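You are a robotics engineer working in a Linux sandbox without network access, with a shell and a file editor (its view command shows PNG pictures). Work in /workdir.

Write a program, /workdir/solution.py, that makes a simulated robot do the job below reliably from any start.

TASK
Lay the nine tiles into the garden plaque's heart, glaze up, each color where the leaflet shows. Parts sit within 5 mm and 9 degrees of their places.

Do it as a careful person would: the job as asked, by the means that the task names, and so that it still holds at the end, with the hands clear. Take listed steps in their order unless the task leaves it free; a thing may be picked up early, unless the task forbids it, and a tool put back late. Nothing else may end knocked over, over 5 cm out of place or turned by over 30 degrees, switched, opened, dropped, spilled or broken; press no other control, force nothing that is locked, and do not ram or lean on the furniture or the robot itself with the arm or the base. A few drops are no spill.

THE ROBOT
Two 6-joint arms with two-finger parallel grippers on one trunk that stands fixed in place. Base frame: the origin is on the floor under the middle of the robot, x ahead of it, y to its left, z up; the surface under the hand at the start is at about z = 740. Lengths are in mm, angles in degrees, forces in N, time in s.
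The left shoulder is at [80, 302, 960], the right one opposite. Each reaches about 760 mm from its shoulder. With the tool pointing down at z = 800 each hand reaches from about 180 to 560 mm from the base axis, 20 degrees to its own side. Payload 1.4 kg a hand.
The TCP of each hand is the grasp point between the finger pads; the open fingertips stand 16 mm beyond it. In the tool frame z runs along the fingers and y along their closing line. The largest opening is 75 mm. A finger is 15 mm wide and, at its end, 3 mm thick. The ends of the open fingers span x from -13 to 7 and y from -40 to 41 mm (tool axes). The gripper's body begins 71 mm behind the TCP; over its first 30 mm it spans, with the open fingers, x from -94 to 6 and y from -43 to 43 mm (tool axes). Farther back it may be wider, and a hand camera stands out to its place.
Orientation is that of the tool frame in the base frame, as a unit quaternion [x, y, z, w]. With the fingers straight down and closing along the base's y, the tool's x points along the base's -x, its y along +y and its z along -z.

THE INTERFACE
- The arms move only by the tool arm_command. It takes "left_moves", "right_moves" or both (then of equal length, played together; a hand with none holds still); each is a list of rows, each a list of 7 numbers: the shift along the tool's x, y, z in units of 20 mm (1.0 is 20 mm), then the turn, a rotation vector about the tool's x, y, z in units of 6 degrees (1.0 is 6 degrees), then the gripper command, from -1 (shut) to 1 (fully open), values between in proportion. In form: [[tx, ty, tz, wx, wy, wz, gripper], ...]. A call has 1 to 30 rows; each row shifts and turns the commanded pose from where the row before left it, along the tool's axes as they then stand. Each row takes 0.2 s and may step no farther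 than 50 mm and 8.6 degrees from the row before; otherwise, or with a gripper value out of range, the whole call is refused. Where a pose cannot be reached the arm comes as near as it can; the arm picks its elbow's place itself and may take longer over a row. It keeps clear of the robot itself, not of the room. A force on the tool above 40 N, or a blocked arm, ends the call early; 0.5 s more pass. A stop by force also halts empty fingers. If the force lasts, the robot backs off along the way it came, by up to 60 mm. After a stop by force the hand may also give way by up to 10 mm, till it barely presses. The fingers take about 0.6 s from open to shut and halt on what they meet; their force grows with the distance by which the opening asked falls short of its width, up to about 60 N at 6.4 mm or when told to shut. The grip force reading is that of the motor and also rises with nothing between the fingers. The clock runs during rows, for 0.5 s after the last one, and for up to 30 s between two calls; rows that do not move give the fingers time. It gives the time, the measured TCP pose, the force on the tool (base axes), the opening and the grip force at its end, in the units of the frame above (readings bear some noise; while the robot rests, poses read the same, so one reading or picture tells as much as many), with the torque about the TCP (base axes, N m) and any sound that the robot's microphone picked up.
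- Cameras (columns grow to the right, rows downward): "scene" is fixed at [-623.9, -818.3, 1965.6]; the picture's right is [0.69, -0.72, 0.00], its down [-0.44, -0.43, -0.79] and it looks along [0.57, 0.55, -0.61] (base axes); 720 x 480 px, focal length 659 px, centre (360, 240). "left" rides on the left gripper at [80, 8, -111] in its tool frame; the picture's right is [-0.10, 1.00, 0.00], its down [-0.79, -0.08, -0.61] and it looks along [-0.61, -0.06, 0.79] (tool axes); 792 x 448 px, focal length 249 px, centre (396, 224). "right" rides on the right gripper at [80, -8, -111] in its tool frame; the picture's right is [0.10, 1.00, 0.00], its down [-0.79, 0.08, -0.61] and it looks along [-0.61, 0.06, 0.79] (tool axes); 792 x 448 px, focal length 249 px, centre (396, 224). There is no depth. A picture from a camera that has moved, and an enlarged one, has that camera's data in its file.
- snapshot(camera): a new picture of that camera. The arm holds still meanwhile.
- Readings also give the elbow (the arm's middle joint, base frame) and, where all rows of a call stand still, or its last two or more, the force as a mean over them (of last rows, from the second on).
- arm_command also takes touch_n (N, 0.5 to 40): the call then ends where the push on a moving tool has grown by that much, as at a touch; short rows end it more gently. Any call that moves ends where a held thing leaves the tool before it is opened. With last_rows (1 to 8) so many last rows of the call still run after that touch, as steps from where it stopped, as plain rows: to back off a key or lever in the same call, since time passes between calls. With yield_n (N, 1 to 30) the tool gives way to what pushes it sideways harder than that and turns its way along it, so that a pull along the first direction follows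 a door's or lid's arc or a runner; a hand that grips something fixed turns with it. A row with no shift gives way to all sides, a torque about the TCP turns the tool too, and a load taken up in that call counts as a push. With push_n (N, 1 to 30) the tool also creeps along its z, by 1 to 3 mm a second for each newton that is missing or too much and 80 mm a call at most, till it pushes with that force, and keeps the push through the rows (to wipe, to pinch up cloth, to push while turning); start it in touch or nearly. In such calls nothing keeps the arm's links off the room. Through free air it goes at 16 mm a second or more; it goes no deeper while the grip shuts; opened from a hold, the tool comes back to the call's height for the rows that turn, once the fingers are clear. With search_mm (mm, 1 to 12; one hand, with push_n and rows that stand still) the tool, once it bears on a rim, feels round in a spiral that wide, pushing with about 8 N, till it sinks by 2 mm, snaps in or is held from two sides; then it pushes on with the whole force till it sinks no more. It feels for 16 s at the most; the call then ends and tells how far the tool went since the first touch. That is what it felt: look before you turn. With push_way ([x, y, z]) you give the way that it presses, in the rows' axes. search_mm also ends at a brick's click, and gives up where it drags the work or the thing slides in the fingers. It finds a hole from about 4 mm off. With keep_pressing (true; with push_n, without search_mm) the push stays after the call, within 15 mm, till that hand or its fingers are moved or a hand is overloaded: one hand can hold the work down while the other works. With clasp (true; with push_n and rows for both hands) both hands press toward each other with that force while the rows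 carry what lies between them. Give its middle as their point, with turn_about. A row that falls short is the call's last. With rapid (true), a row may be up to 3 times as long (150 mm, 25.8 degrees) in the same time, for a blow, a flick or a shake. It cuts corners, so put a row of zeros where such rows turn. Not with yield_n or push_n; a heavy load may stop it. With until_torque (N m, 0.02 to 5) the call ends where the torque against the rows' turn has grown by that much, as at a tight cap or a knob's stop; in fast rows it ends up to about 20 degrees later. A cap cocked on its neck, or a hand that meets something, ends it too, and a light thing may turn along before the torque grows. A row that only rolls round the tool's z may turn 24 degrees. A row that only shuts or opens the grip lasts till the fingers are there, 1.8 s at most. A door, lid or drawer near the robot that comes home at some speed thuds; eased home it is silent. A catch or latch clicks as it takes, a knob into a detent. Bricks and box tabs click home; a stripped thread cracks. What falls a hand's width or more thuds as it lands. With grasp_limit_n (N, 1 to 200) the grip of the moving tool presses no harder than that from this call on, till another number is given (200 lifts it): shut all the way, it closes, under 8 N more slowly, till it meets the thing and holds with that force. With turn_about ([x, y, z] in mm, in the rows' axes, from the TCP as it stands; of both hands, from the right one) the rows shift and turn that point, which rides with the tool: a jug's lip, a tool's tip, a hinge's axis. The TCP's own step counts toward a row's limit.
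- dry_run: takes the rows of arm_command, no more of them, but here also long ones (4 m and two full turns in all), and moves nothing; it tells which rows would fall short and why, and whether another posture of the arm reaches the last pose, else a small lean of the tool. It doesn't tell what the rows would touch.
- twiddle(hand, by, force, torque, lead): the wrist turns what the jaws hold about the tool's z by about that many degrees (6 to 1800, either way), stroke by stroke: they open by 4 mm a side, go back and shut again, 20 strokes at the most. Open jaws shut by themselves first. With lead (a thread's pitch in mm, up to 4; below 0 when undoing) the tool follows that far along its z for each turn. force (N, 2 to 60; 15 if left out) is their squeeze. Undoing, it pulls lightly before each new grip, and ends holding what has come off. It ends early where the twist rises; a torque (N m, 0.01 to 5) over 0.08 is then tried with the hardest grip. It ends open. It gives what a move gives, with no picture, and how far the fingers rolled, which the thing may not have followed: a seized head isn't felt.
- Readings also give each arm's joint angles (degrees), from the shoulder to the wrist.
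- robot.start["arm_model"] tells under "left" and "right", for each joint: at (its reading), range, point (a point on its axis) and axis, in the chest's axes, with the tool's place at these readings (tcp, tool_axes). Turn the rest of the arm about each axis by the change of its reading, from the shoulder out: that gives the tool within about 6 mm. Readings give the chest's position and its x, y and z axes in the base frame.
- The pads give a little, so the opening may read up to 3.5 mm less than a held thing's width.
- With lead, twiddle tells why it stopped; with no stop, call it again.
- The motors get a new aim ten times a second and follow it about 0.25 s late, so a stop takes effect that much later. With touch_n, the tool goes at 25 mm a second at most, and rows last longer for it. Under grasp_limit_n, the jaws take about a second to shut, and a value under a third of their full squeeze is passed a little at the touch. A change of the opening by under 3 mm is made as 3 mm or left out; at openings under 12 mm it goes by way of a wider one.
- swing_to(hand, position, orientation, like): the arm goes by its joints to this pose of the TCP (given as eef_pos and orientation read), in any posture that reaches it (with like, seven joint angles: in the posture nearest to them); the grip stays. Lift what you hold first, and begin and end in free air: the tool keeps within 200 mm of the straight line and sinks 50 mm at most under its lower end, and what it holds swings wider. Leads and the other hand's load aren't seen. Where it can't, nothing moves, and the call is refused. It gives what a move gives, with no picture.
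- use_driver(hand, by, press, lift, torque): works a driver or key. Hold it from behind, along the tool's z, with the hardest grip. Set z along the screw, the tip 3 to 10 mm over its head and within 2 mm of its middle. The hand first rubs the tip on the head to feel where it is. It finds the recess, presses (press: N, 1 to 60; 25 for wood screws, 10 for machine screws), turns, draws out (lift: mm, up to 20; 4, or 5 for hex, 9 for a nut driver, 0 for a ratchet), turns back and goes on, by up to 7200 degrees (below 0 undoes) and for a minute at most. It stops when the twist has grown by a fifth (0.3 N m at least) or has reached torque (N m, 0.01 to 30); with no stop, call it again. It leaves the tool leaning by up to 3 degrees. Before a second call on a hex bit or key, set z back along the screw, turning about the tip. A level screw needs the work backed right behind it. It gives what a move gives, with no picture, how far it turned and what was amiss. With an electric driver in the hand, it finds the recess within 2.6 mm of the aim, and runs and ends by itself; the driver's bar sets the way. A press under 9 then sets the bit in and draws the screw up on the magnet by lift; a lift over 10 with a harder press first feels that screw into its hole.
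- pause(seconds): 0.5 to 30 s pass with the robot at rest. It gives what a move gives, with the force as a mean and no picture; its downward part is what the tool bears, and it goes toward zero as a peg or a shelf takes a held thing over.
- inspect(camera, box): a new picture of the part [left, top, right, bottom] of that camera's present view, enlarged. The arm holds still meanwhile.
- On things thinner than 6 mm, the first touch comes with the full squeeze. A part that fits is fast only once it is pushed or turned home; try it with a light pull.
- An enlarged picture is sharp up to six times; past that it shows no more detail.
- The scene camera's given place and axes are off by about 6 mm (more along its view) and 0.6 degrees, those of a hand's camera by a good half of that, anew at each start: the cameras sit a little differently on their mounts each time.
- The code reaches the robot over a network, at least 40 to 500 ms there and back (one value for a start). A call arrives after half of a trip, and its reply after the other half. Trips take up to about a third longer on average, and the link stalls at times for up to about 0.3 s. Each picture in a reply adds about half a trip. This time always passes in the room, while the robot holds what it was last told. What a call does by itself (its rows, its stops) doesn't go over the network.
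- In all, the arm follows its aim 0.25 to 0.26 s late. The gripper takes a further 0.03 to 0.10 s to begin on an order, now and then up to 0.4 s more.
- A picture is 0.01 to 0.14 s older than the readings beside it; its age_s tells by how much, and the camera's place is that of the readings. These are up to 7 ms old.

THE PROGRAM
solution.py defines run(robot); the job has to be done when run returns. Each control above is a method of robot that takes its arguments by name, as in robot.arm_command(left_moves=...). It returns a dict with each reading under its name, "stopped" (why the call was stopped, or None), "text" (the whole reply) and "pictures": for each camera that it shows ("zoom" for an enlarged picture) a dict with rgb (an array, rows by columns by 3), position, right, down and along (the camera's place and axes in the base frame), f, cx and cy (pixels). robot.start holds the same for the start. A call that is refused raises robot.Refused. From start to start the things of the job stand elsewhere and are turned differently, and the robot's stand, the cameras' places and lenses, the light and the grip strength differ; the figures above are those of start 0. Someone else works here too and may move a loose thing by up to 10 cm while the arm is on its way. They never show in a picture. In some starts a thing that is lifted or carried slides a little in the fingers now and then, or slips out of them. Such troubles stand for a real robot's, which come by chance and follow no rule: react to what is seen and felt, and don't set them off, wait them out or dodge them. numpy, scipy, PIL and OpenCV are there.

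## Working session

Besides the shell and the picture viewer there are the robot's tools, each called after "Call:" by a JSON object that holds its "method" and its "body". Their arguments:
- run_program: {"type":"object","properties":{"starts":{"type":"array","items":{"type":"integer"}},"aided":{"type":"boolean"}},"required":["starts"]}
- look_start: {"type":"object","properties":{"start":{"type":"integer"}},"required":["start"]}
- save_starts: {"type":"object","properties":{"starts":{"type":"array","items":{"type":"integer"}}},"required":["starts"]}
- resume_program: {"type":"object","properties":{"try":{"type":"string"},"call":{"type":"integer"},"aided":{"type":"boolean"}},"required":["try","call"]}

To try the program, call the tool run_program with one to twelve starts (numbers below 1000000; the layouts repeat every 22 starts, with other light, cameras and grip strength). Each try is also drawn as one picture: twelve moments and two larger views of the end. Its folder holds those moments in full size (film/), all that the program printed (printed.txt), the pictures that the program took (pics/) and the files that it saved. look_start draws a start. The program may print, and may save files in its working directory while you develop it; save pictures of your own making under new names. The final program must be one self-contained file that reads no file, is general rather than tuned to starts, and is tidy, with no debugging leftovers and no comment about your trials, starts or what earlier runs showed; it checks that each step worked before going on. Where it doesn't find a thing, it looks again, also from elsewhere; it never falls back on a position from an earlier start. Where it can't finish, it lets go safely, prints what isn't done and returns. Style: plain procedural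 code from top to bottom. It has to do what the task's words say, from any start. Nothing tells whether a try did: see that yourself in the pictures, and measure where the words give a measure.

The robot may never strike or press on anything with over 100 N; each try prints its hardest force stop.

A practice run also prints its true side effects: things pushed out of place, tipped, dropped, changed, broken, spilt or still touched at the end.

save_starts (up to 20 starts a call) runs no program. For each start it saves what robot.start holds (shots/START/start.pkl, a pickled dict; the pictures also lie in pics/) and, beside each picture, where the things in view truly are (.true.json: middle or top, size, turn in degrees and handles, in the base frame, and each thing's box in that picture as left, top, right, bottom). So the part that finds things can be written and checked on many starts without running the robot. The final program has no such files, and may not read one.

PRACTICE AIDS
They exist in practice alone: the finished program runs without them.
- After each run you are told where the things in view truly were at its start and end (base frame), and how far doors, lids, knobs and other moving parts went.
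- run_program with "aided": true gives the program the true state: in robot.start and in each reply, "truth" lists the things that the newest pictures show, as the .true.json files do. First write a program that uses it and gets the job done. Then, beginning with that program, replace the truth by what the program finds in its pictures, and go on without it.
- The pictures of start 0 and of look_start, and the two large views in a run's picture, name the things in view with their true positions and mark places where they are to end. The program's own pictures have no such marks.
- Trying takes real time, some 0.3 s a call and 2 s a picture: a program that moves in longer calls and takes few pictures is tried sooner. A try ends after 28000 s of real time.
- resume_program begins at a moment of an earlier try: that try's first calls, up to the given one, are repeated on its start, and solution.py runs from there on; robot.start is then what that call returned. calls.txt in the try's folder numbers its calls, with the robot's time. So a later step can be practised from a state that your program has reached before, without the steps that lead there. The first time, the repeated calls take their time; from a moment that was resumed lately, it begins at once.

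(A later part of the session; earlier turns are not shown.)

```bash
cd /workdir; cat src/f_watch.py src/g_survey.py src/j_main.py
```

```text
# ---------------------------------------------------------------- looking closely

def bodies_of(cell):
    return [cell.plaque, *cell.tiles]


def surroundings(tile, frame, margin):
    ring = arc((0, 0), np.hypot(*tile.outline.T).max() + margin, 0, 315, 45)
    return frame[:3, 3] + prism(ring, -THICK / 2, THICK / 2)


def follow_camera(arm, view):
    """Take the fitted camera's word for where the hand is."""
    arm.drift = arm.drift + between(tool_of(arm), view.camera @ inverse(arm.mount))


def on_plaque(cell, tile):
    return np.hypot(*(tile.pose - cell.plaque.pose)[:2, 3]) < RADIUS


def see_plaque(cell, arm):
    """Find where the hand is from the plaque's edges, and then how the laid tiles lie."""
    plaque, bodies = cell.plaque, bodies_of(cell)
    view = look(cell, arm, apply(plaque.pose, plaque.corners))
    windows = narrowing(view, plaque.pose[:3, 3], 8)
    score = best_camera(view, plaque, cameras_near(view, plaque), 3 * CALIBRATED, bodies, windows)
    log('  plaque', round(score, 2), between(tool_of(arm), view.camera @ inverse(arm.mount)), 'drift', arm.drift[:3])
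    if score < SEEN:
        plaque.lost = True
        raise Setback("the plaque is not where it was seen")
    follow_camera(arm, view)
    if arm.held:
        arm.held.pose = tool_of(arm) @ arm.hold
    for tile in cell.tiles:
        if tile.laid and mostly_shown(view, tile, bodies):
            known = tile.pose
            frames = [known] + search(view, tile, known, range(-3, 4, 3), 5)[:1]
            if best_fit(view, tile, frames, 2 * LEVEL, FIXED, bodies, narrowing(view, known[:3, 3], 2)) < SURE:
                tile.pose = known
            if np.abs(between(known, tile.pose)).max() > 1: log('    moved', tile.name, between(known, tile.pose)[[0, 1, 5]], 'place', between(place_of(cell, tile), turned_like(tile, tile.pose, plaque.pose))[[0, 1, 5]])


def see_held(cell, arm, reach):
    """Find where the hand is over the plaque, and how the tile sits in it if that is within reach mm of how it sat."""
    tile = arm.held
    tile.pose = tool_of(arm) @ arm.hold
    see_plaque(cell, arm)
    view, tool, known = look(cell, arm, surroundings(tile, tile.pose, 2 * reach)), tool_of(arm), tile.pose
    # The fingers stand beside the tile and hide none of it; gleams on its creases would mislead about its distance.
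    view.free[3:-3, 3:-3], view.creases = 1, False
    pad = apply(tool, PAD)
    frames = [known, shifted(known, -UP)] + search(view, tile, known, SLIGHT_TURN, reach)[:1]
    for angles in (), (-6, 6, -14, 14):
        frames += [pose(pad, angle * tool[:3, 1]) @ pose(-pad) @ frame for angle in angles for frame in frames[::2]]
        score = best_fit(view, tile, frames, 3 * FREE, FIXED, bodies_of(cell), narrowing(view, pad, reach / 2))
        if score > 0.88:
            break
    log('  held', tile.name, round(score, 2), between(known, tile.pose), 'lvl', tile.pose[2, :2] * 57.3, 'depth %.1f' % (THICK / 2 - apply(inverse(tile.pose) @ tool, CORNER)[2]))
    if score < SEEN:
        tile.pose = known
        raise Setback(f"the {tile.name} tile is not seen in the fingers")
    arm.hold = inverse(tool) @ tile.pose


def ground(heights, tile, frame, scale):
    """The heights under the tile's outline, scaled about its middle."""
    return heights_at(heights, apply(frame, scale * tile.brim))


def let_down(view, tile, frame, level):
    """The frame settled on the level, along the line of sight."""
    pixel, frame = project(view, frame[None, :3, 3])[0][0], settled(tile, frame, level)
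    frame[:3, 3] = at_level(view, pixel, frame[2, 3])
    return frame


def fit_resting(cell, view, tile, turns, reach, camera_spread):
    """Fit the tile resting on any level that is under it."""
    heights, frames, levels = relief(cell, tile), [], TABLE + np.array([0, FLOOR, THICK, RIM, FLOOR + THICK])
    starts = [let_down(view, tile, tile.pose, level) for level in levels]
    shares = [np.mean(np.abs(ground(heights, tile, start, 0.85) - level) < 1) for start, level in zip(starts, levels)]
    for start, share in zip(starts, shares):
        if share >= min(0.25, max(shares)):
            frames += [start] + search(view, tile, start, turns, reach)[:3]
    return best_fit(view, tile, frames, 6 * LEVEL, camera_spread, bodies_of(cell), narrowing(view, start[:3, 3], 2.5))


def fit_propped(cell, view, tile, known, turns, score):
    """Put a tilted fit in place of the flat one, whose score is given, if the picture clearly favours it."""
    heights, flat, frames = relief(cell, tile), tile.pose, [tile.pose, known]
    if max(ground(heights, tile, frame, 1.2).max() for frame in frames) == TABLE:
        return score
    windows = narrowing(view, flat[:3, 3], 3)
    if score < 0.9 and not standing(tile):
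        start = let_down(view, tile, known, ground(heights, tile, flat, 1).mean() + 3)
        for angle in range(0, 360, 45):
            frames += [nudged(flat, np.r_[0, 0, rise, tilt * direction(angle)]) for rise, tilt in ((3, 7), (7, 16))]
            beside = shifted(start, (6 + angle % 90 / 6) * direction(angle))
            frames += search(view, tile, beside, turns, 16, partial(tipped, heights, tile))[:2]
    tilted = best_fit(view, tile, frames, 3 * FREE, FIXED, bodies_of(cell), windows)
    log('  propped? flat %.2f tilted %.2f' % (score, tilted), between(flat, tile.pose))
    if tilted < score + 0.05:
        tile.pose = flat
        return score
    flat = let_down(view, tile, tile.pose, np.quantile(ground(heights, tile, tile.pose, 0.85), 0.5, method="nearest"))
    raised = apply(tile.pose - flat, tile.corners)[:, 2]
    if np.ptp(raised) < 3.5 and np.abs(raised).min() < 4.5:
        best_fit(view, tile, [flat], 6 * LEVEL, FIXED, bodies_of(cell), windows)
    return tilted


def fit_tumbled(cell, view, tile, known, score, reach):
    """Put another side down than in the present fit, whose score is given, if the picture clearly favours it."""
    best = (score, tile.pose)
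    for rest in tile.rests:
        if best[0] < 0.93:
            tile.pose = pose(known[:3, 3] - rest[:3, 3]) @ rest
            score = fit_resting(cell, view, tile, ANY_TURN, reach, FIXED)
            if standing(tile):
                score = best_fit(view, tile, [tile.pose], 2 * FREE, FIXED, bodies_of(cell), (12, 8, 5, 3, 2))
            score *= colour_match(view, tile)
            log('    rest', tile.name, rest[2], round(score, 2))
            best = (score, tile.pose) if score > max(best[0] + 0.05, SURE) else best
    score, tile.pose = best
    return score


def locate(cell, arm, tile, turns, reach):
    """Look closely for a tile within reach mm of its pose and bring that up to date; gives how sure it is."""
    near = on_plaque(cell, tile)
    if near:
        see_plaque(cell, arm)
    view, known, tile.laid = look(cell, arm, surroundings(tile, tile.pose, reach)), tile.pose, False
    score = fit_resting(cell, view, tile, turns, reach, FIXED if near else CALIBRATED)
    score = fit_propped(cell, view, tile, known, turns, score)
    if turns == ANY_TURN:
        score = fit_tumbled(cell, view, tile, known, score * colour_match(view, tile), reach)
    log('  locate', tile.name, round(score, 2), between(known, tile.pose), 'cam', between(tool_of(arm) @ arm.mount, view.camera)[:3], 'place', between(cell.plaque.pose @ tile.place, turned_like(tile, tile.pose, cell.plaque.pose))[[0, 1, 2, 5]] if near else '', 'up %.1f' % tile.pose[2, 2])
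    if score < SEEN or wrong_side_up(view, tile):
        tile.pose = known
        return 0.0
    follow_camera(arm, view)
    tile.pose = turned_like(tile, tile.pose, known)
    tile.laid = np.abs(apply(tile.pose, at_height(tile.outline, -THICK / 2))[:, 2] - TABLE - FLOOR).max() < 1
    return score


# ---------------------------------------------------------------- finding the tiles

SURVEY = ((450, 200, 930, 35, 8), (420, 420, 930, -15, 10), (300, 350, 950, 0, 0), (330, 60, 950, -40, 0))


def survey(cell, arm):
    """Take pictures of the arm's half of the table."""
    s = SIDE[arm.hand]
    for x, y, z, heading, lean in SURVEY:
        fly(cell, arm, tool_pose((x, s * y, z), s * heading, lean))
        view = look(cell, arm)
        cell.survey.append((arm, arm.q, view))


def survey_views(cell):
    """The views taken since the last call, with their cameras where the calibration now puts them."""
    for arm, q, view in cell.survey:
        view.camera = nudged(tool_at(arm, q), -arm.drift) @ arm.mount
    views, cell.survey = [view for _, _, view in cell.survey], []
    return views


def apparent_size(view, tile, spot):
    ray = (spot - view.camera)[:3, 3]
    distance = np.linalg.norm(ray)
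    return 1.8 * tile.radius * view.f / distance * np.sqrt(abs(ray[2]) / distance)


def spot_tile(tile, views):
    """Set the tile's pose from whichever of the views shows it best; unless that is beyond doubt it counts as lost."""
    spots = [(merit * min(1, apparent_size(view, tile, spot) / 35) ** 2, spot, view)
             for view in views for merit, spot in likely_spots(view, tile, 2)]
    best = (0.4, None)
    for _, spot, view in sorted(spots, key=lambda item: -item[0])[:10]:
        view = copy(view)
        score = best_fit(view, tile, search(view, tile, spot, ANY_TURN, 22)[:3], 20 * LEVEL, CALIBRATED, [], (5, 3, 2))
        score *= colour_match(view, tile) * min(1, apparent_size(view, tile, spot) / 25) ** 0.5
        best = max(best, (score, tile.pose), key=lambda item: item[0])
        if score > 0.92:
            break
    log('spotted', tile.name, round(best[0], 2), best[1] is not None and (best[1][:2, 3], round(bearing(best[1][:3, 0]))))
    tile.lost, tile.pose = best[0] < 0.88, best[1]


def look_down(cell, point, turn=0):
    """Bring the handier arm's camera over the point, turned so much from the way that the arm reaches out."""
    arm = min(cell.arms, key=lambda arm: np.linalg.norm(shoulder(arm.hand) - point) - 100 * (not arm.parked))
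    offset = point - shoulder(arm.hand)
    lean = np.clip((np.hypot(*offset[:2]) - 330) / 9, 12, 40)
    headings = bearing(offset) + turn + np.array([0, 20, -20, 40, -40])
    views = [viewpoint(np.r_[point[:2], TABLE], 270, heading, lean) for heading in headings]
    arm.goal = min(views, key=lambda view: max(4, strain(arm, view)))
    fly(cell, arm, arm.goal)
    return arm


def regain_plaque(cell):
    """Look from several sides for the plaque, which someone may have moved with all that lies in it."""
    plaque = cell.plaque
    riders = [tile for tile in cell.tiles if tile.pose is not None and on_plaque(cell, tile)]
    for turn in 0, 35, -35:
        view = look(cell, look_down(cell, plaque.pose[:3, 3], turn))
        score, found = find_plaque(view, plaque, [tile for tile in riders if tile.laid])
        log('  REGAINED', round(score, 2), between(plaque.pose, found))
        if score > SURE and np.linalg.norm((found - plaque.pose)[:2, 3]) < 220:
            for tile in riders:
                tile.pose = found @ inverse(plaque.pose) @ tile.pose
            plaque.pose, plaque.lost = found, False
            return
    raise Setback("the plaque is nowhere to be seen")


def look_for(cell, arm, tile):
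    """Look closely at where the tile was last known, and at the patches in view of its colour or of bare clay."""
    known, view, best = tile.pose, look(cell, arm), (SURE - 0.08, None, False)
    spots = likely_spots(view, tile, 3) + likely_spots(view, tile, 2, "clay")
    for spot in sorted([spot for _, spot in spots] + [known], key=lambda spot: np.hypot(*(spot - known)[:2, 3]) // 120):
        tile.pose = spot
        best = max(best, (locate(cell, arm, tile, ANY_TURN, 25), tile.pose, tile.laid), key=lambda item: item[0])
        if best[0] > 0.88:
            break
    tile.lost, tile.laid = best[1] is None, best[2]
    tile.pose = known if tile.lost else best[1]
    chart(cell, [view])


def find_again(cell, tile):
    """Look for a lost tile about where it was last known, from several sides, and all over the table."""
    known = tile.pose
    for turn in 0, 35, -35, 0:
        if known is None or turn < 0:
            for arm in sorted(cell.arms, key=lambda arm: arm.parked):
                survey(cell, arm)
            spot_tile(tile, survey_views(cell))
        if tile.pose is not None:
            look_for(cell, look_down(cell, tile.pose[:3, 3], turn), tile)
        if not tile.lost:
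            return
        tile.pose = known
    tile.steps += 4
    raise Setback(f"the {tile.name} tile is nowhere to be seen")


# ---------------------------------------------------------------- the job

def get_bearings(cell):
    """Calibrate both arms on the plaque, find the tiles and chart the table."""
    for arm in cell.arms:
        arm.sightings, arm.zero, arm.stand = [], np.zeros(6), np.zeros(3)
    cell.survey.clear()
    for arm in cell.arms:
        calibrate(cell, arm)
        survey(cell, arm)
    log('cal', [(len(arm.sightings), arm.zero, arm.stand) for arm in cell.arms], 'worst', adjust(cell), cell.plaque.pose[:3, 3], bearing(cell.plaque.pose[:3, 0]))
    if adjust(cell) > 5:
        raise Setback("the sightings of the plaque do not agree")
    views = survey_views(cell)
    for tile in cell.tiles:
        spot_tile(tile, views)
    chart(cell, views)


def advance(cell, tile):
    """Take one step that brings the tile nearer to its place; tells whether there was one."""
    tile.steps += 1
    if cell.plaque.lost:
        regain_plaque(cell)
        return True
    if tile.lost:
        find_again(cell, tile)
        return True
    way = stop = push = pull = None
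    if standing(tile):
        push = plan_push(cell, tile, topples(tile))
    elif not any(other.pose[2, 3] > tile.pose[2, 3] for other in strays_at(cell, tile, tile.pose)):
        free = not strays_at(cell, tile, place_of(cell, tile))
        if free and misfit(cell, tile) < 3.5:
            push = plan_push(cell, tile, pushes(tile, seats(cell, tile)[1]))
        tile.nudges = tile.nudges if push else NUDGES
        if in_place(cell, tile):
            return True
        if tile.nudges >= NUDGES:
            way, stop = plan_move(cell, tile) if tile.pose[2, 2] > 0 else plan_flip(cell, tile)
        if free and not on_plaque(cell, tile) and tile.pulls < 5 and (not way or out_of_easy_reach(cell, tile)):
            pull = plan_pull(cell, tile)
        if not (pull or way or push) and (free or on_plaque(cell, tile)):
            push = plan_push(cell, tile, shoves(cell, tile))
    log('PLAN', tile.name, 'standing' * bool(standing(tile)), way and (way.arm.hand, way.grip.heading, way.lean, 'rough' * way.grip.rough, 'direct' if stop is None else (stop[:2, 3].round(), round(bearing(stop[:3, 0])))), push and ('push', push.arm.hand, round(push.cost, 1), push.opening, push.stroke[:2].round(), 'z %.1f' % (tile.pose @ push.tip)[2, 3], 'lean %.0f' % np.degrees(np.arccos(-(tile.pose @ push.tip)[2, 2]))), pull and ('pull d %d' % np.hypot(*(tile.pose[:3, 3] - shoulder(pull.arm.hand))[:2])))
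    if pull:
        draw_nearer(cell, tile, pull)
    elif way:
        move(cell, tile, way, stop)
    elif push:
        nudge(cell, tile, push)
    else:
        tile.steps -= 1
    return bool(pull or way or push)


def attempt(cell, step, *arguments):
    """Run a step; after a setback, clear the hands. Gives the step's result, or True if it is worth another try."""
    for arm in cell.arms:
        arm.goal = None
    try:
        return step(cell, *arguments)
    except (Setback, cell.robot.Refused) as setback:
        log('SETBACK', setback)
        print(f"Setback: {setback}.")
        for arm in sorted(cell.arms, key=lambda arm: arm.parked):
            with suppress(Setback, cell.robot.Refused):
                clear_hand(cell, arm)
        return True


def inspect_mosaic(cell):
    """Look the laid tiles over from above."""
    if cell.plaque.lost:
        regain_plaque(cell)
    arm = look_down(cell, cell.plaque.pose[:3, 3])
    for tile in cell.tiles:
        if tile.laid:
            tile.lost = locate(cell, arm, tile, SLIGHT_TURN, 8) < SEEN


def lay_mosaic(cell):
    """Always work on the first tile in the leaflet's order that is not in its place and for which there is a way."""
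    for tile in cell.tiles:
        if tile.lost:
            attempt(cell, find_again, tile)
    for _ in range(4):
        for tile in cell.tiles:
            tile.steps = 0
        while any(attempt(cell, advance, tile) for tile in cell.tiles if not in_place(cell, tile) and tile.steps < 10):
            pass
        attempt(cell, inspect_mosaic)
        if all(in_place(cell, tile) for tile in cell.tiles):
            return


def run(robot):
    cell = Record(robot=robot, arms=[make_arm(robot, hand) for hand in SIDE], plaque=make_plaque(), survey=[],
                  tiles=[make_tile(name) for name in PATTERN], charted=np.zeros(np.array(MAP_SHAPE) // 4, bool))
    log('begin', begin(cell))
    for _ in range(3):
        if not attempt(cell, get_bearings):
            lay_mosaic(cell)
            break
    for arm in sorted(cell.arms, key=lambda arm: arm.parked):
        attempt(cell, park, arm)
    missing = [tile.name for tile in cell.tiles if not (tile.laid and misfit(cell, tile) < 1)]
    print(f"Not done: these tiles are not in their places: {', '.join(missing)}." if missing
          else "All nine tiles lie in their places.")
```

```bash
cd /workdir; cat src/h_plan.py
```

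```text
# ---------------------------------------------------------------- planning

SPARE = 20.0
RELEASE = RIM + 4.0 - FLOOR
NUDGES = 3
LEANS = (0, 8, 15, 21, 27, 32, 37, 42, 46, 50, 53)


def place_of(cell, tile):
    return cell.plaque.pose @ tile.place


def misfit(cell, tile):
    """How far the tile is from its place, as a share of the 5 mm and 9 degrees that are allowed."""
    if tile.lost or tile.pose[2, 2] < 0.5:
        return np.inf
    miss = between(turned_like(tile, tile.pose, cell.plaque.pose), place_of(cell, tile))
    return max((np.hypot(*miss[:2]) + abs(miss[5]) / 8) / 5, abs(miss[5]) / 9)


def in_place(cell, tile):
    """Whether the tile lies well within the limits, or just within them once pushing can do no more."""
    return tile.laid and misfit(cell, tile) < (0.8 if tile.nudges < NUDGES else 0.92)


def gap(a, b):
    """How far two convex outlines are apart; below zero, how deep they overlap."""
    return max(((q[None] - p[:, None]) * normals_of(p)[:, None]).sum(2).min(1).max() for p, q in ((a, b), (b, a)))


def strays_at(cell, tile, frame):
    """The other tiles that are out of their places and, seen from above, overlap this one in the frame."""
    return [other for other in cell.tiles if other is not tile and not other.lost and not in_place(cell, other)
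            and gap(footprint(tile, frame), footprint(other, other.pose)) < -3]


def hand_points(width):
    """Points all over the underside of the fingers, the gripper's body and the camera, in the tool frame."""
    behind, backs, thicks = (-15.6, -6, 12, 35, 62), (-4, -14, -31, -52, -92), (2.7, 4.5, 8, 18, 32)
    points = [(x, s * (width / 2 + y), -z) for z in np.r_[np.arange(-15.6, 20, 2.4), 27, 35, 48, 62]
              for x in np.linspace(np.interp(z, behind, backs), 6.5, 4)
              for y in (0, np.interp(z, behind, thicks)) for s in (1, -1)]
    points += [(x, y, z) for z, half in ((-70, 45), (-100, 48)) for x in range(-92, 9, 20)
               for y in np.linspace(-half, half, 5)]
    points += [(84 + x, y, -116 + z) for x, z in ((13, 0), (9, 9), (0, 13), (-30, -10)) for y in (-19, 0, 19)]
    return np.array(points, float)


HANDS = {opening: hand_points(opening) for opening in (0, OPEN)}


def true_grips(tile, depth=7.0):
    """Ways to pinch the tile squarely near its middle and so deep, by two flat sides if it can be."""
    grips = []
    for heading in np.arange(0, 360, 7.5):
        along, across = direction(heading), direction(heading + 90)
        s, t = tile.outline @ along[:2], tile.outline @ across[:2]
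        sides = s[t < t.min() + 0.2], s[t > t.max() - 0.2]
        low, high = max(side.min() for side in sides), min(side.max() for side in sides)
        at = np.clip(0, low + 12, high - 12) if high - low > 24 else (low + high) / 2
        flats = sum(side.min() < at - 5 and side.max() > at + 5 for side in sides)
        if low < high + 1.5 and abs(at) < 13 and np.ptp(t) + SPARE < OPEN:
            grips.append(Record(heading=heading, point=at * along + (t.min() + t.max()) / 2 * across, depth=depth,
                                width=np.ptp(t), opening=np.ptp(t) + SPARE, rough=False, cost=2 - flats + abs(at) / 8))
    return grips


def rough_grips(tile):
    """Pinches that meet the tile's sides aslant or off its middle; friction holds it well enough to fetch it."""
    points, normals = outline_points(tile.outline, 0.5)
    grips = []
    for heading in np.arange(0, 360, 7.5):
        along, across = direction(heading), direction(heading + 90)
        s, t = points @ along, points @ across
        for at in np.arange(max(-21, s.min() + 5), min(13, s.max() - 5), 3.0):
            touched = [np.argmax(np.where(np.abs(s - at) < 4, side * t, -np.inf)) for side in (1, -1)]
            slants = np.degrees(np.arcsin(normals[touched] @ along)) * (np.abs(s[touched] - at) > 3.4)
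            middle = t[touched].mean()
            span = 2 * np.abs(t[np.abs(s - at) < 14] - middle).max()
            if max(*np.abs(slants), abs(slants.sum())) < 33 and span < OPEN - 9:
                grips.append(Record(heading=heading, point=at * along + middle * across, depth=9.5,
                                    width=np.ptp(t[touched]), opening=min(OPEN, span + SPARE), rough=True,
                                    cost=4 + np.abs(slants).sum() / 12 + abs(at) / 7 + max(0, span - 55) / 4))
    return grips


def grip_pose(grip, lean):
    """The tool in the tile's frame, with the fingers' lowest corner at the grip's depth below the glaze."""
    tool = tool_pose((0, 0, 0), grip.heading, lean)
    return shifted(tool, np.r_[(grip.point - apply(tool, PAD))[:2], THICK / 2 - grip.depth - apply(tool, CORNER)[2]])


def awkwardness(way, frame, heights):
    """The cost of holding a tile this way while it lies in the frame; infinite if the hand cannot get there."""
    tool = frame @ way.tool
    return way.cost + strain(way.arm, tool) if clearance(heights, apply(tool, way.hand)) > 1.5 else np.inf


def ways_to_hold(cell, grips, frame, heights):
    """The ways that an arm can hold a tile that lies in the frame, with their costs, cheapest first."""
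    found, side = [], np.sign(frame[2, 2])
    for grip in grips:
        hand = hand_points(grip.opening)
        for lean in LEANS:
            tool = np.diag([1, 1, side, 1]) @ grip_pose(grip, lean) @ np.diag([1, side, 1, 1])
            for arm in cell.arms:
                way = Record(arm=arm, grip=grip, lean=lean, tool=tool, hand=hand, cost=grip.cost + (lean / 30) ** 2)
                found.append((awkwardness(way, frame, heights), way))
    return sorted((item for item in found if item[0] < np.inf), key=lambda item: item[0])


def varied(ways, count):
    """The first few of the ways, no two with the same arm and heading."""
    kinds = {}
    for _, way in ways:
        kinds.setdefault((way.arm.hand, way.grip.heading), way)
    return list(kinds.values())[:count]


def free_stops(heights):
    """Poses on the table, handy for the arms, with room to put a tile down and take it again."""
    room = cv2.distanceTransform(np.uint8(heights <= TABLE), cv2.DIST_L2, 3)
    spots = [np.array([x, y]) for x in range(275, 560, 25) for y in range(-500, 501, 25)]
    chosen = []
    for spot in sorted(spots, key=lambda spot: np.hypot(spot[0] - 380, 0.6 * spot[1])):
        if room[tuple(spot - MAP_CORNER)] > 75 and all(np.hypot(*(spot - other)) > 90 for other in chosen):
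            chosen.append(spot)
    return [pose((*spot, TABLE + THICK / 2), (0, 0, turn)) for spot in chosen[:8] for turn in range(0, 360, 15)]


def cheapest(options):
    cost, way, stop = min(options, key=lambda option: option[0], default=(np.inf, None, None))
    return (way, stop) if cost < np.inf else (None, None)


def plan_move(cell, tile):
    """The next move for the tile: a way to take it, and a stop on the table if that way cannot lay it."""
    heights, grips = obstacles(cell, tile), true_grips(tile)
    free = not strays_at(cell, tile, place_of(cell, tile))
    lays = ways_to_hold(cell, grips, shifted(place_of(cell, tile), (RELEASE + 4) * UP), heights) if free else []
    takes = ways_to_hold(cell, grips, tile.pose, heights)
    options = [(laying + taking / 2, take, None) for taking, take in takes for laying, lay in lays
               if lay.arm is take.arm and lay.lean == take.lean
               and (lay.grip.heading - take.grip.heading) % 360 in tile.turns]
    if not takes or takes[0][0] > 8:
        takes = sorted(takes + ways_to_hold(cell, rough_grips(tile), tile.pose, heights), key=lambda item: item[0])
    if takes and (lays or on_plaque(cell, tile)):
        for stop in free_stops(heights):
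            onward = min([15] + [awkwardness(way, stop, heights) for way in varied(lays, 3)])
            options += [(2.5 + onward + (awkwardness(way, tile.pose, heights) + awkwardness(way, stop, heights)) / 3,
                         way, stop) for way in varied(takes, 5)]
    return cheapest(options)


def plan_flip(cell, tile):
    """A way to take a tile that lies glaze down, and a stop where to stand it up a little past upright.

    If the hand cannot lean enough for that where the tile lies, the stop is one where it can.
    """
    heights, options = obstacles(cell, tile), []
    deep, shallow = (ways_to_hold(cell, true_grips(tile, depth), tile.pose, heights) for depth in (11.0, 8.0))
    takes, stops = deep or shallow, free_stops(heights)
    for stop, way in product(stops, varied([(cost, way) for cost, way in takes if way.lean >= 50], 8)):
        tool = tool_pose(stop[:3, 3], bearing(stop[:3, 0]), way.lean - 100)
        upright = tool @ inverse(way.tool)
        lowest = min(apply(upright, tile.corners)[:, 2].min() - 5, apply(tool, way.hand)[:, 2].min() - 9)
        upright = shifted(upright, (TABLE - lowest) * UP)
        cost = awkwardness(way, tile.pose, heights) + awkwardness(way, upright, heights) + (upright[2, 3] - TABLE) / 6
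        options.append((cost, way, upright))
    for stop, way in product(stops, varied(takes, 3)):
        stop = stop @ pose(turn=(180, 0, 0))
        onward = strain(way.arm, stop @ way.tool @ pose(turn=(0, way.lean - 50, 0)))
        options.append((40 + onward + awkwardness(way, stop, heights), way, stop))
    return cheapest(options)


def wall_gap(cell, tile, frame):
    """How far the tile, in this frame, keeps from the wall of the heart."""
    outline = apply(inverse(cell.plaque.pose) @ frame, at_height(tile.outline, -THICK / 2))[:, :2]
    return min(cv2.pointPolygonTest(np.float32(cell.plaque.outline), point, True) for point in outline.tolist())


def seats(cell, tile):
    """Two frames near the tile's place: one well clear of the laid tiles, and one where it falls in best."""
    laid = [footprint(other, other.pose) for other in cell.tiles if other.laid and other is not tile]

    def moved(shift):
        return shifted(place_of(cell, tile), np.r_[shift, 0])

    def from_tiles(shift):
        return min([9] + [gap(apply(moved(shift), at_height(tile.outline, 0))[:, :2], other) for other in laid])

    def coming_down(shift):
        return max(0, 4.5 - from_tiles(shift)) ** 2 + 0.03 * shift @ shift

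    def falling_in(shift):
        return (max(0, 1.9 - wall_gap(cell, tile, moved(shift))) ** 2 + 0.2 * max(0, 1.2 - from_tiles(shift)) ** 2
                + 0.05 * shift @ shift + max(0, np.hypot(*shift) - 1.5) ** 2)

    start = dict(initial_simplex=[(0, 0), (1, 0), (0, 1)], xatol=0.05)
    shifts = [minimize(cost, np.zeros(2), method="Nelder-Mead", options=start).x for cost in (coming_down, falling_in)]
    log('  entry', shifts[0], 'seat', shifts[1], 'wall %.1f tiles %.1f' % (wall_gap(cell, tile, moved(shifts[1])), from_tiles(shifts[1])))
    return [moved(shift) for shift in shifts]


def pushes(tile, target):
    """Pushes on the tile's sides toward the target: square with the shut fingers, or aslant with an open one's pad.

    Gives the share of the way that each leaves, the point and the normal of the side, the stroke and the opening.
    """
    weights, spread = np.array([1, 1, 0.55]), 0.9 * tile.radius
    miss = between(turned_like(tile, tile.pose, target), target)[[0, 1, 5]] * weights
    points, normals = outline_points(tile.outline, 7)
    for (point, normal), skew in product(zip(apply(tile.pose, points), normals @ tile.pose[:3, :3].T), (0, -40, 40)):
        along = direction(bearing(-normal) + skew)
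        lever = np.cross(UP, point - tile.pose[:3, 3])[:2] / spread
        force = np.linalg.solve(np.eye(2) + np.outer(lever, lever), along[:2])
        motion = np.r_[force, np.degrees(lever @ force / spread)] * weights
        length = np.clip(miss @ motion / (motion @ motion), 0, 20)
        left = np.linalg.norm(miss - length * motion) / np.linalg.norm(miss)
        if left < 0.87:
            yield left + abs(skew) / 400, point, direction(bearing(normal)), length * along, OPEN if skew else 0


def shoves(cell, tile):
    """Pushes toward the tile's middle, the better if they leave it where it is easy to take; given as by pushes."""
    heights, solid, grips, side = obstacles(cell, tile), relief(cell, tile), true_grips(tile), np.sign(tile.pose[2, 2])
    points, normals = outline_points(tile.outline, 9)
    for point, normal in zip(apply(tile.pose, points * (1, 1, side)), normals @ tile.pose[:3, :3].T):
        normal, along = direction(bearing(normal)), direction(bearing(tile.pose[:3, 3] - point))
        frame, reached = tipped(solid, tile, tile.pose), []
        for length in range(5, 51, 5) if normal @ along < -0.9 else ():
            height, frame = frame[2, 3], tipped(solid, tile, shifted(frame, 5 * along))
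            if frame[2, 3] > height + 0.7 or clearance(heights, apply(frame, tile.corners)) < -RIM - 1:
                break
            if length % 10 == 0:
                ease = min([16] + [cost for cost, _ in ways_to_hold(cell, grips, frame, heights)])
                reached.append((ease / 8 + length / 100 + 2 * (1 + normal @ along), length))
        if reached:
            yield min(reached)[0], point, normal, (min(reached)[1] + 3) * along, 0


def topples(tile):
    """Pushes at the top of a standing tile, the better the one that makes it fall glaze up; given as by pushes."""
    for side in 1, -1:
        face, normal = apply(tile.pose, at_height(tile.outline, side * THICK / 2)), side * tile.pose[:3, 2]
        top, normal = face[face[:, 2] > face[:, 2].max() - 3].mean(0), direction(bearing(normal))
        yield 1 - side, top, normal, -26 * normal, 0


def touching(attitude, opening, point, along, depth):
    """The tool so turned, placed for a finger to meet this point of a glaze's edge and reach so far below it."""
    points = apply(attitude, HANDS[opening][HANDS[opening][:, 2] > -20])
    if opening:
        points = points[points @ along < np.median(points @ along)]
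    bottom = points[:, 2].min()
    low = points[points[:, 2] < bottom + depth - 1.5]
    front = low[low @ along > (low @ along).max() - 1.5]
    contact = front.mean(0) + ((front - front.mean(0)) @ along).max() * along
    return shifted(attitude, point - (*contact[:2], bottom + depth))


def plan_push(cell, tile, choices):
    """The best of these pushes that the fingers have room for, or None."""
    heights, options = obstacles(cell, tile), []
    for (left, point, normal, stroke, opening), slant, lean in product(
            choices, (-120, -105, -90, -75, -60, 60, 75, 90, 105, 120), LEANS[:-2]):
        touch = touching(tool_pose((0, 0, 0), bearing(normal) + slant, lean), opening, point, -normal, 9)
        ends = [shifted(touch, share * stroke) for share in (5 / (stroke @ normal), 1)]
        lack = max(0, 3.5 - min(clearance(heights, apply(end, HANDS[opening])) for end in ends))
        start, end = (shifted(end, lack * UP) for end in ends)
        cost = 8 * left + lack / 3 + abs(abs(slant) - 90) / 30 + (lean / 40) ** 2
        options += [Record(cost=cost + strain(arm, start) / 2 + strain(arm, end) / 2, arm=arm, opening=opening,
                           tip=inverse(tile.pose) @ start @ FINGERTIP, stroke=(end - start)[:3, 3])
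                    for arm in cell.arms if lack < 4.6]
    return min((push for push in options if push.cost < np.inf), key=lambda push: push.cost, default=None)


def out_of_easy_reach(cell, tile):
    if min(np.hypot(*(tile.pose[:3, 3] - shoulder(hand))[:2]) for hand in SIDE) < 560:
        return False
    return all(cost > 4.5 for cost, _ in ways_to_hold(cell, true_grips(tile), tile.pose, obstacles(cell, tile)))


def strokes(tile, heights, azimuth):
    """Points behind the tile from which it can be drawn in along the azimuth, with their normals, strokes and gains."""
    points, normals = outline_points(tile.outline, 6)
    for point, normal in zip(apply(tile.pose, points), normals @ tile.pose[:3, :3].T):
        aslant = (bearing(normal) - azimuth + 180) % 360 - 180
        along = -direction(bearing(normal) - np.clip(aslant, -15, 15))
        lever = abs(np.cross(point - tile.pose[:3, 3], along)[2]) / tile.radius
        free = [way for way in range(20, 71, 10) if clearance(heights, apply(tile.pose, points) + way * along) > 5]
        if abs(aslant) < 85 and lever < 0.8 and 20 in free:
            stroke = max(free) * along
            yield np.r_[point[:2], TABLE + THICK], normal, stroke, -stroke @ direction(azimuth) * (1 - lever)


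def plan_pull(cell, tile):
    """The best stroke that draws a far tile toward an arm, with the shut fingers hooked behind it, or None."""
    heights, solid, options = obstacles(cell, tile), relief(cell), []
    for arm in cell.arms:
        azimuth = bearing(tile.pose[:3, 3] - shoulder(arm.hand))
        for (point, normal, stroke, gain), lean, roll, depth in product(
                strokes(tile, heights, azimuth), (36, 42, 48, 51, 54, 57, 60), range(-90, 91, 30), (9, 5.5)):
            touch = touching(tool_pose((0, 0, 0), azimuth, lean) @ pose(turn=(0, 0, roll)), 0, point, -normal, depth)
            start = shifted(touch, -depth / 3 * direction(bearing(stroke)))
            cost = strain(arm, start) / 2 + (lean / 45) ** 6 + abs(roll) / 90 - gain / 8 - depth
            if cost < np.inf and clearance(solid, apply(start, HANDS[0])) > -3 and all(
                    clearance(heights, apply(start, HANDS[0]) + share * stroke) > 3 for share in (0, 0.3, 0.6, 1)):
                options.append(Record(cost=cost, arm=arm, tip=inverse(tile.pose) @ start @ FINGERTIP, stroke=stroke))
    return min(options, key=lambda pull: pull.cost, default=None)
```

```bash
cd /workdir; cat src/i_work.py; cat dev/bench1.py; cat dev/t47.py; cat dev/t45.py
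```

```text
# ---------------------------------------------------------------- handling the tiles

SQUEEZE = 45.0
HOVER = 30.0
CARRY = 52.0
EMPTY = 12.0


def come_down(cell, arm, goal, hold):
    """Line up a frame that rides on the tool above the goal and lower it there."""
    trim(cell, arm, goal, hold, 1.5, np.inf)
    hoist(cell, arm, goal, hold)
    log('  down', between(tool_of(arm) @ hold, goal), 'lead', arm.aim - arm.q)


def confirm(cell, arm, tile, reach):
    """Make sure that the tile still lies within reach mm of its pose."""
    known = tile.pose
    tile.lost = locate(cell, arm, tile, SLIGHT_TURN, 1.6 * reach) < SEEN
    if tile.lost or np.abs(between(known, tile.pose)).max() > reach:
        raise Setback(f"the {tile.name} tile is not where it was seen")


def reach_down(cell, arm, tile, tip, opening, slack=np.inf):
    """Bring the fingertips, so far open, to a frame given in the tile's own, unless it has moved by over slack mm."""
    planned, arm.goal = tile.pose, tile.pose @ tip @ inverse(FINGERTIP)
    fly(cell, arm, shifted(arm.goal, (SAFE - arm.goal[2, 3]) * UP), opening)
    confirm(cell, arm, tile, 15)
    travel(cell, arm, shifted(tile.pose @ tip @ inverse(FINGERTIP), HOVER * UP))
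    confirm(cell, arm, tile, 8)
    if np.abs(between(planned, tile.pose)).max() > slack:
        raise Setback(f"the {tile.name} tile is not where it was seen")
    come_down(cell, arm, tile.pose @ tip, FINGERTIP)
    if arm.goal[2, 2] < -np.cos(np.radians(44)):
        confirm(cell, arm, tile, 6)
    trim(cell, arm, tile.pose @ tip, FINGERTIP, 1.5, 1.2)
    miss = between(tool_of(arm) @ FINGERTIP, tile.pose @ tip)
    log('  at rest', miss, 'lead', arm.aim - arm.q)
    if np.abs(miss[:3]).max() > (2.5 if opening else 4):
        raise Setback(f"the fingers did not come to rest at the {tile.name} tile")


def let_go(cell, arm):
    """Open the fingers a little and draw them straight up."""
    set_fingers(cell, arm, arm.width + 14)
    arm.held = None
    rise(cell, arm, SAFE)


def lift(cell, arm):
    bottom = apply(tool_of(arm) @ arm.hold, arm.held.corners)[:, 2].min()
    rise(cell, arm, tool_of(arm)[2, 3] + TABLE + CARRY - bottom)
    if arm.width < EMPTY:
        raise Setback(f"the {arm.held.name} tile slipped out of the fingers")


def take(cell, tile, way):
    """Pinch the tile by the top of its sides and lift it."""
    arm, grip = way.arm, way.grip
    reach_down(cell, arm, tile, way.tool @ FINGERTIP, grip.opening)
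    set_fingers(cell, arm, 0, grasp_limit_n=SQUEEZE)
    log('  closed', arm.width, round(grip.width, 1), DEV.reply[arm.hand + '_grasp_force'], between(tool_of(arm) @ FINGERTIP, tile.pose @ way.tool @ FINGERTIP))
    shallow = (tool_of(arm) @ FINGERTIP - tile.pose @ way.tool @ FINGERTIP)[2, 3] > 3
    if shallow or not (EMPTY if grip.rough else grip.width - 5) < arm.width < grip.width + 3 + 5 * grip.rough:
        tile.lost = True
        let_go(cell, arm)
        raise Setback(f"the fingers did not close on the {tile.name} tile")
    arm.held, arm.hold, tile.laid, tile.nudges = tile, inverse(tool_of(arm)) @ tile.pose, False, 0
    arm.hold[1, 3] -= apply(arm.hold, grip.point)[1]
    lift(cell, arm)


def release(cell, arm, frame, turns):
    """Let go of the tile, which should come to lie in the frame, and see how it does lie."""
    tile = arm.held
    tile.pose, tile.lost = frame, True
    let_go(cell, arm)
    tile.lost = locate(cell, arm, tile, turns, 15) < SEEN


def set_down(cell, arm, stop):
    """Put the held tile down on the table."""
    arm.drift, arm.goal = np.zeros(6), stop @ inverse(arm.hold)
    travel(cell, arm, shifted(arm.goal, CARRY * UP))
    hoist(cell, arm, shifted(stop, -3 * UP), arm.hold)
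    log('  set down', between(tool_of(arm) @ arm.hold, stop))
    release(cell, arm, settled(arm.held, tool_of(arm) @ arm.hold, TABLE), ANY_TURN)


def as_held(arm, turn=0):
    """The way that the arm holds its tile, taken as turned so much, and as the fingers are once it is let go."""
    return Record(arm=arm, tool=inverse(arm.hold @ pose(turn=(0, 0, turn))), hand=hand_points(arm.width + 10), cost=0)


def hover_over_place(cell, arm):
    """Carry the held tile over its place, level, and see how it and the plaque lie."""
    tile = arm.held
    for _ in range(4):
        place, heights = place_of(cell, tile), obstacles(cell, tile)
        cost, turn = min((awkwardness(as_held(arm, turn), shifted(place, (RELEASE + 8) * UP), heights), turn)
                         for turn in tile.turns)
        if cost == np.inf:
            break
        above, arm.hold = shifted(place, (RELEASE + HOVER + 5) * UP), arm.hold @ pose(turn=(0, 0, turn))
        arm.goal = shifted(place, RELEASE * UP) @ inverse(arm.hold)
        travel(cell, arm, above @ inverse(arm.hold))
        see_held(cell, arm, 6)
        if np.abs(between(tile.pose, above)[3:]).max() < 3:
            return
    raise Setback(f"the {tile.name} tile does not come level over its place")


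def lower_into_place(cell, arm):
    """Lower the held tile beside its neighbours and move it over its place; tells whether it came to rest there."""
    tile, way = arm.held, as_held(arm)
    entry, seat = seats(cell, tile)
    height = max(RELEASE, 2.5 - clearance(obstacles(cell, tile), apply(seat @ way.tool, way.hand)))
    come_down(cell, arm, shifted(entry, height * UP), arm.hold)
    trim(cell, arm, shifted(entry, height * UP), arm.hold, 2.5, 1.5)
    for count in range(8):
        see_held(cell, arm, 3)
        entry, seat = (shifted(frame, height * UP) for frame in seats(cell, tile))
        miss = between(tile.pose, seat)
        log('  miss', miss, 'lead', arm.aim - arm.q, 'height %.1f' % height)
        if np.hypot(*miss[3:5]) > 5.5:
            break
        fits = wall_gap(cell, tile, tile.pose) > min(1.1, wall_gap(cell, tile, seat) - 0.5)
        log('   gap %.1f' % wall_gap(cell, tile, tile.pose))
        if fits and max(np.hypot(*miss[:2]), 0.75 * abs(miss[5])) < 1 + 0.2 * count and miss[2] > -3.5:
            return True
        if miss[2] < -3:
            trim(cell, arm, entry, arm.hold, 1.5, 1.5)
        trim(cell, arm, seat, arm.hold, 0.7, 1.5)
    return False


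def lay(cell, arm):
    """Lay the held tile in its place."""
    tile, arm.drift = arm.held, np.zeros(6)
    for _ in range(2):
        hover_over_place(cell, arm)
        if lower_into_place(cell, arm):
            release(cell, arm, settled(tile, tile.pose, TABLE + FLOOR), SLIGHT_TURN)
            return
        lift(cell, arm)
    raise Setback(f"the {tile.name} tile did not come to rest over its place")


def move(cell, tile, way, stop):
    """Take the tile and lay it in its place, or put it down at the stop."""
    take(cell, tile, way)
    if stop is None:
        lay(cell, way.arm)
    else:
        set_down(cell, way.arm, stop)


def nudge(cell, tile, push):
    """Push the tile a little way with the side of a finger."""
    arm = push.arm
    reach_down(cell, arm, tile, push.tip, push.opening, 1.5 + 0.3 * np.linalg.norm(push.stroke))
    tile.nudges += 1
    for share in np.linspace(0, 1, int(np.linalg.norm(push.stroke) / 5) + 2)[1:]:
        goal = shifted(tile.pose @ push.tip, share * push.stroke)
        trim(cell, arm, goal, FINGERTIP, 0.6 if share == 1 else 2, 2, rounds=5)
        log('  pushed', between(tool_of(arm) @ FINGERTIP, goal)[:3], 'lead', arm.aim - arm.q)
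    trim(cell, arm, shifted(goal, -4 * direction(bearing(push.stroke))), FINGERTIP, 2, np.inf, rounds=3)
    tile.pose, tile.lost = shifted(tile.pose, 0.5 * push.stroke), True
    rise(cell, arm, SAFE)
    tile.lost = locate(cell, arm, tile, range(-30, 31, 5), 15) < SURE


def draw_nearer(cell, tile, pull):
    """Hook the shut fingers behind a far tile and draw it over the table toward the arm."""
    arm = pull.arm
    tile.pulls += 1
    reach_down(cell, arm, tile, pull.tip, 0)
    for share in np.linspace(0, 1, int(np.linalg.norm(pull.stroke) / 15) + 2)[1:]:
        goal = shifted(tile.pose @ pull.tip, share * pull.stroke)
        hoist(cell, arm, goal, FINGERTIP)
        log('  pulled', between(tool_of(arm) @ FINGERTIP, goal)[:3], 'lead', arm.aim - arm.q, DEV.reply[arm.hand + '_ft_force'])
        trim(cell, arm, goal, FINGERTIP, 8, 2.5, rounds=2)
    tile.pose, tile.lost = shifted(tile.pose, 0.7 * pull.stroke), True
    rise(cell, arm, SAFE)
    tile.lost = locate(cell, arm, tile, ANY_TURN, 35) < SURE


def clear_hand(cell, arm):
    """After a setback, note the pose that failed unless the tile just slipped, put down what is held, and rise."""
    take_readings(arm, cell.robot.pause(seconds=0.6))
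    if arm.goal is not None and not (arm.held and arm.width < EMPTY):
        arm.failures.append(arm.goal)
    for _ in range(3):
        with suppress(Setback):
            if arm.held and arm.width > EMPTY:
                lift(cell, arm)
                way, heights = as_held(arm), obstacles(cell, arm.held)
                stops = [stop for stop in free_stops(heights)
                         if awkwardness(way, shifted(stop, 9 * UP), heights) < np.inf]
                here = settled(arm.held, tool_of(arm) @ arm.hold, TABLE + FLOOR + THICK)
                set_down(cell, arm, min(stops, key=lambda stop: strain(arm, stop @ way.tool)
                                        + np.linalg.norm(between(here, stop)) / 100, default=here))
    if arm.held:
        arm.held.pose, arm.held.lost = settled(arm.held, tool_of(arm) @ arm.hold, TABLE), True
        let_go(cell, arm)
    rise(cell, arm, SAFE)
exec(open('/workdir/dev/load.py').read())
import re
from multiprocessing import Pool
def log(*a): pass
def cases(run):
    L=open(f'/workdir/runs/{run}/log.txt').read().split('\n'); out=[]; name=None
    for l in L:
        m=re.search(r'PLAN (?:topple )?(\w+)',l)
        if m and 'None None None' not in l: name=m[1]
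        if 'SETBACK dropped' in l or 'left the tool' in l and 'SETBACK' in l: out.append([run,name,float(l[:6]),None])
        if out and out[-1][3] is None and ' locate '+out[-1][1] in l and float(l[:6])>out[-1][2]: out[-1][3]=float(l[:6])
    return [c for c in out if c[3]]
def one(c):
    global look
    run,name,t0,t=c; rp=Replay(run,t); look=rp.look; tile=rp.T[name]; tile.lost=True; tile.laid=False
    tic=time.process_time()
    try: look_for(rp.cell,rp.arm,tile)
    except Setback as e: return c,str(e),None
    tic=time.process_time()-tic
    v=rp.look(rp.cell,rp.arm,surroundings(tile,tile.pose,5)); s=support(v,tile,bodies_of(rp.cell))
    im=draw(v,[tile],scale=1,others=bodies_of(rp.cell)); p=project(v,tile.pose[None,:3,3])[0][0]; k=v.f/project(v,tile.pose[None,:3,3])[1][0]
    z=2.0/k; im=cv2.warpAffine(im,np.array([[-z,0,130+z*p[0]],[0,-z,110+z*p[1]]]),(260,220),flags=cv2.INTER_AREA)
    cv2.putText(im,'%s %s %d'%(run[-3:],name,t),(3,14),0,.5,(255,255,0),1); cv2.putText(im,('LOST ' if tile.lost else '')+'%.2f up%.2f z%.0f %.0fs'%(s,tile.pose[2,2],tile.pose[2,3]-740,tic),(3,214),0,.5,(255,0,0) if tile.lost else (0,0,0),2 if tile.lost else 1)
    return c,'',im
if __name__=='__main__':
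    cv2.setNumThreads(1)
    C=[c for r in sys.argv[1:] for d in sorted(glob.glob('/workdir/runs/'+r+'*')) for c in cases(d.split('/')[-1])]
    with Pool(min(6,os.cpu_count())) as p: res=p.map(one,C,1)
    for c,m,im in res:
        if m: print(c,m)
    sheet([im for _,_,im in res if im is not None],7,'a')
exec(open('load.py').read())
ims=[]
for run,t,name in (('041_start228',968.3,'yellow'),('037_start117',405,'green')):
    R=load_run(run); t=min((e['t'] for e in R['looks']),key=lambda x:abs(x-t))
    rp=Replay(run,t,R); look=rp.look; tile=rp.T[name]; tile.lost=True; tile.laid=False
    look_for(rp.cell,rp.arm,tile)
    v=rp.view; side,face=facing_side(v,tile); print(side,share_of(v,face,'clay'),share_of(v,face,name),np.median(v.image[face],axis=0),rp.ids)
    ims.append(draw(v,[tile],scale=1)[::-1,::-1])
sheet(ims,2,'a')
exec(open('load.py').read())
R=load_run('041_start228')
_bf=best_fit
def best_fit(view, tile, frames, spread, camera_spread, others, windows):
    given=view.camera; k=tile.pose
    for f in frames:
        view.camera=given
        s=_bf(view,tile,[f],spread,camera_spread,others,windows); o=''
        for _ in range(4):
            o+=' %.1f/%.2f'%(np.linalg.norm((tile.pose-view.camera)[:3,3]),s)
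            s=_bf(view,tile,[tile.pose],spread,camera_spread,others,windows[1:])
        print('   ',o)
    view.camera=given
    return _bf(view,tile,frames,spread,camera_spread,others,windows)
ims=[]
for t in (998.5,1001.9,1039.8,1043.4,1098.9,1102.4):
    P=Replay('041_start228',t,R); look=P.look; tile=P.T['yellow']; K=tile.pose
    locate(P.cell,P.arm,tile,SLIGHT_TURN,12.8)
    ims.append(cv2.resize(draw(P.view,[tile],scale=1)[::-1,::-1],(700,396),interpolation=cv2.INTER_AREA))
sheet(ims,2,'a')
```

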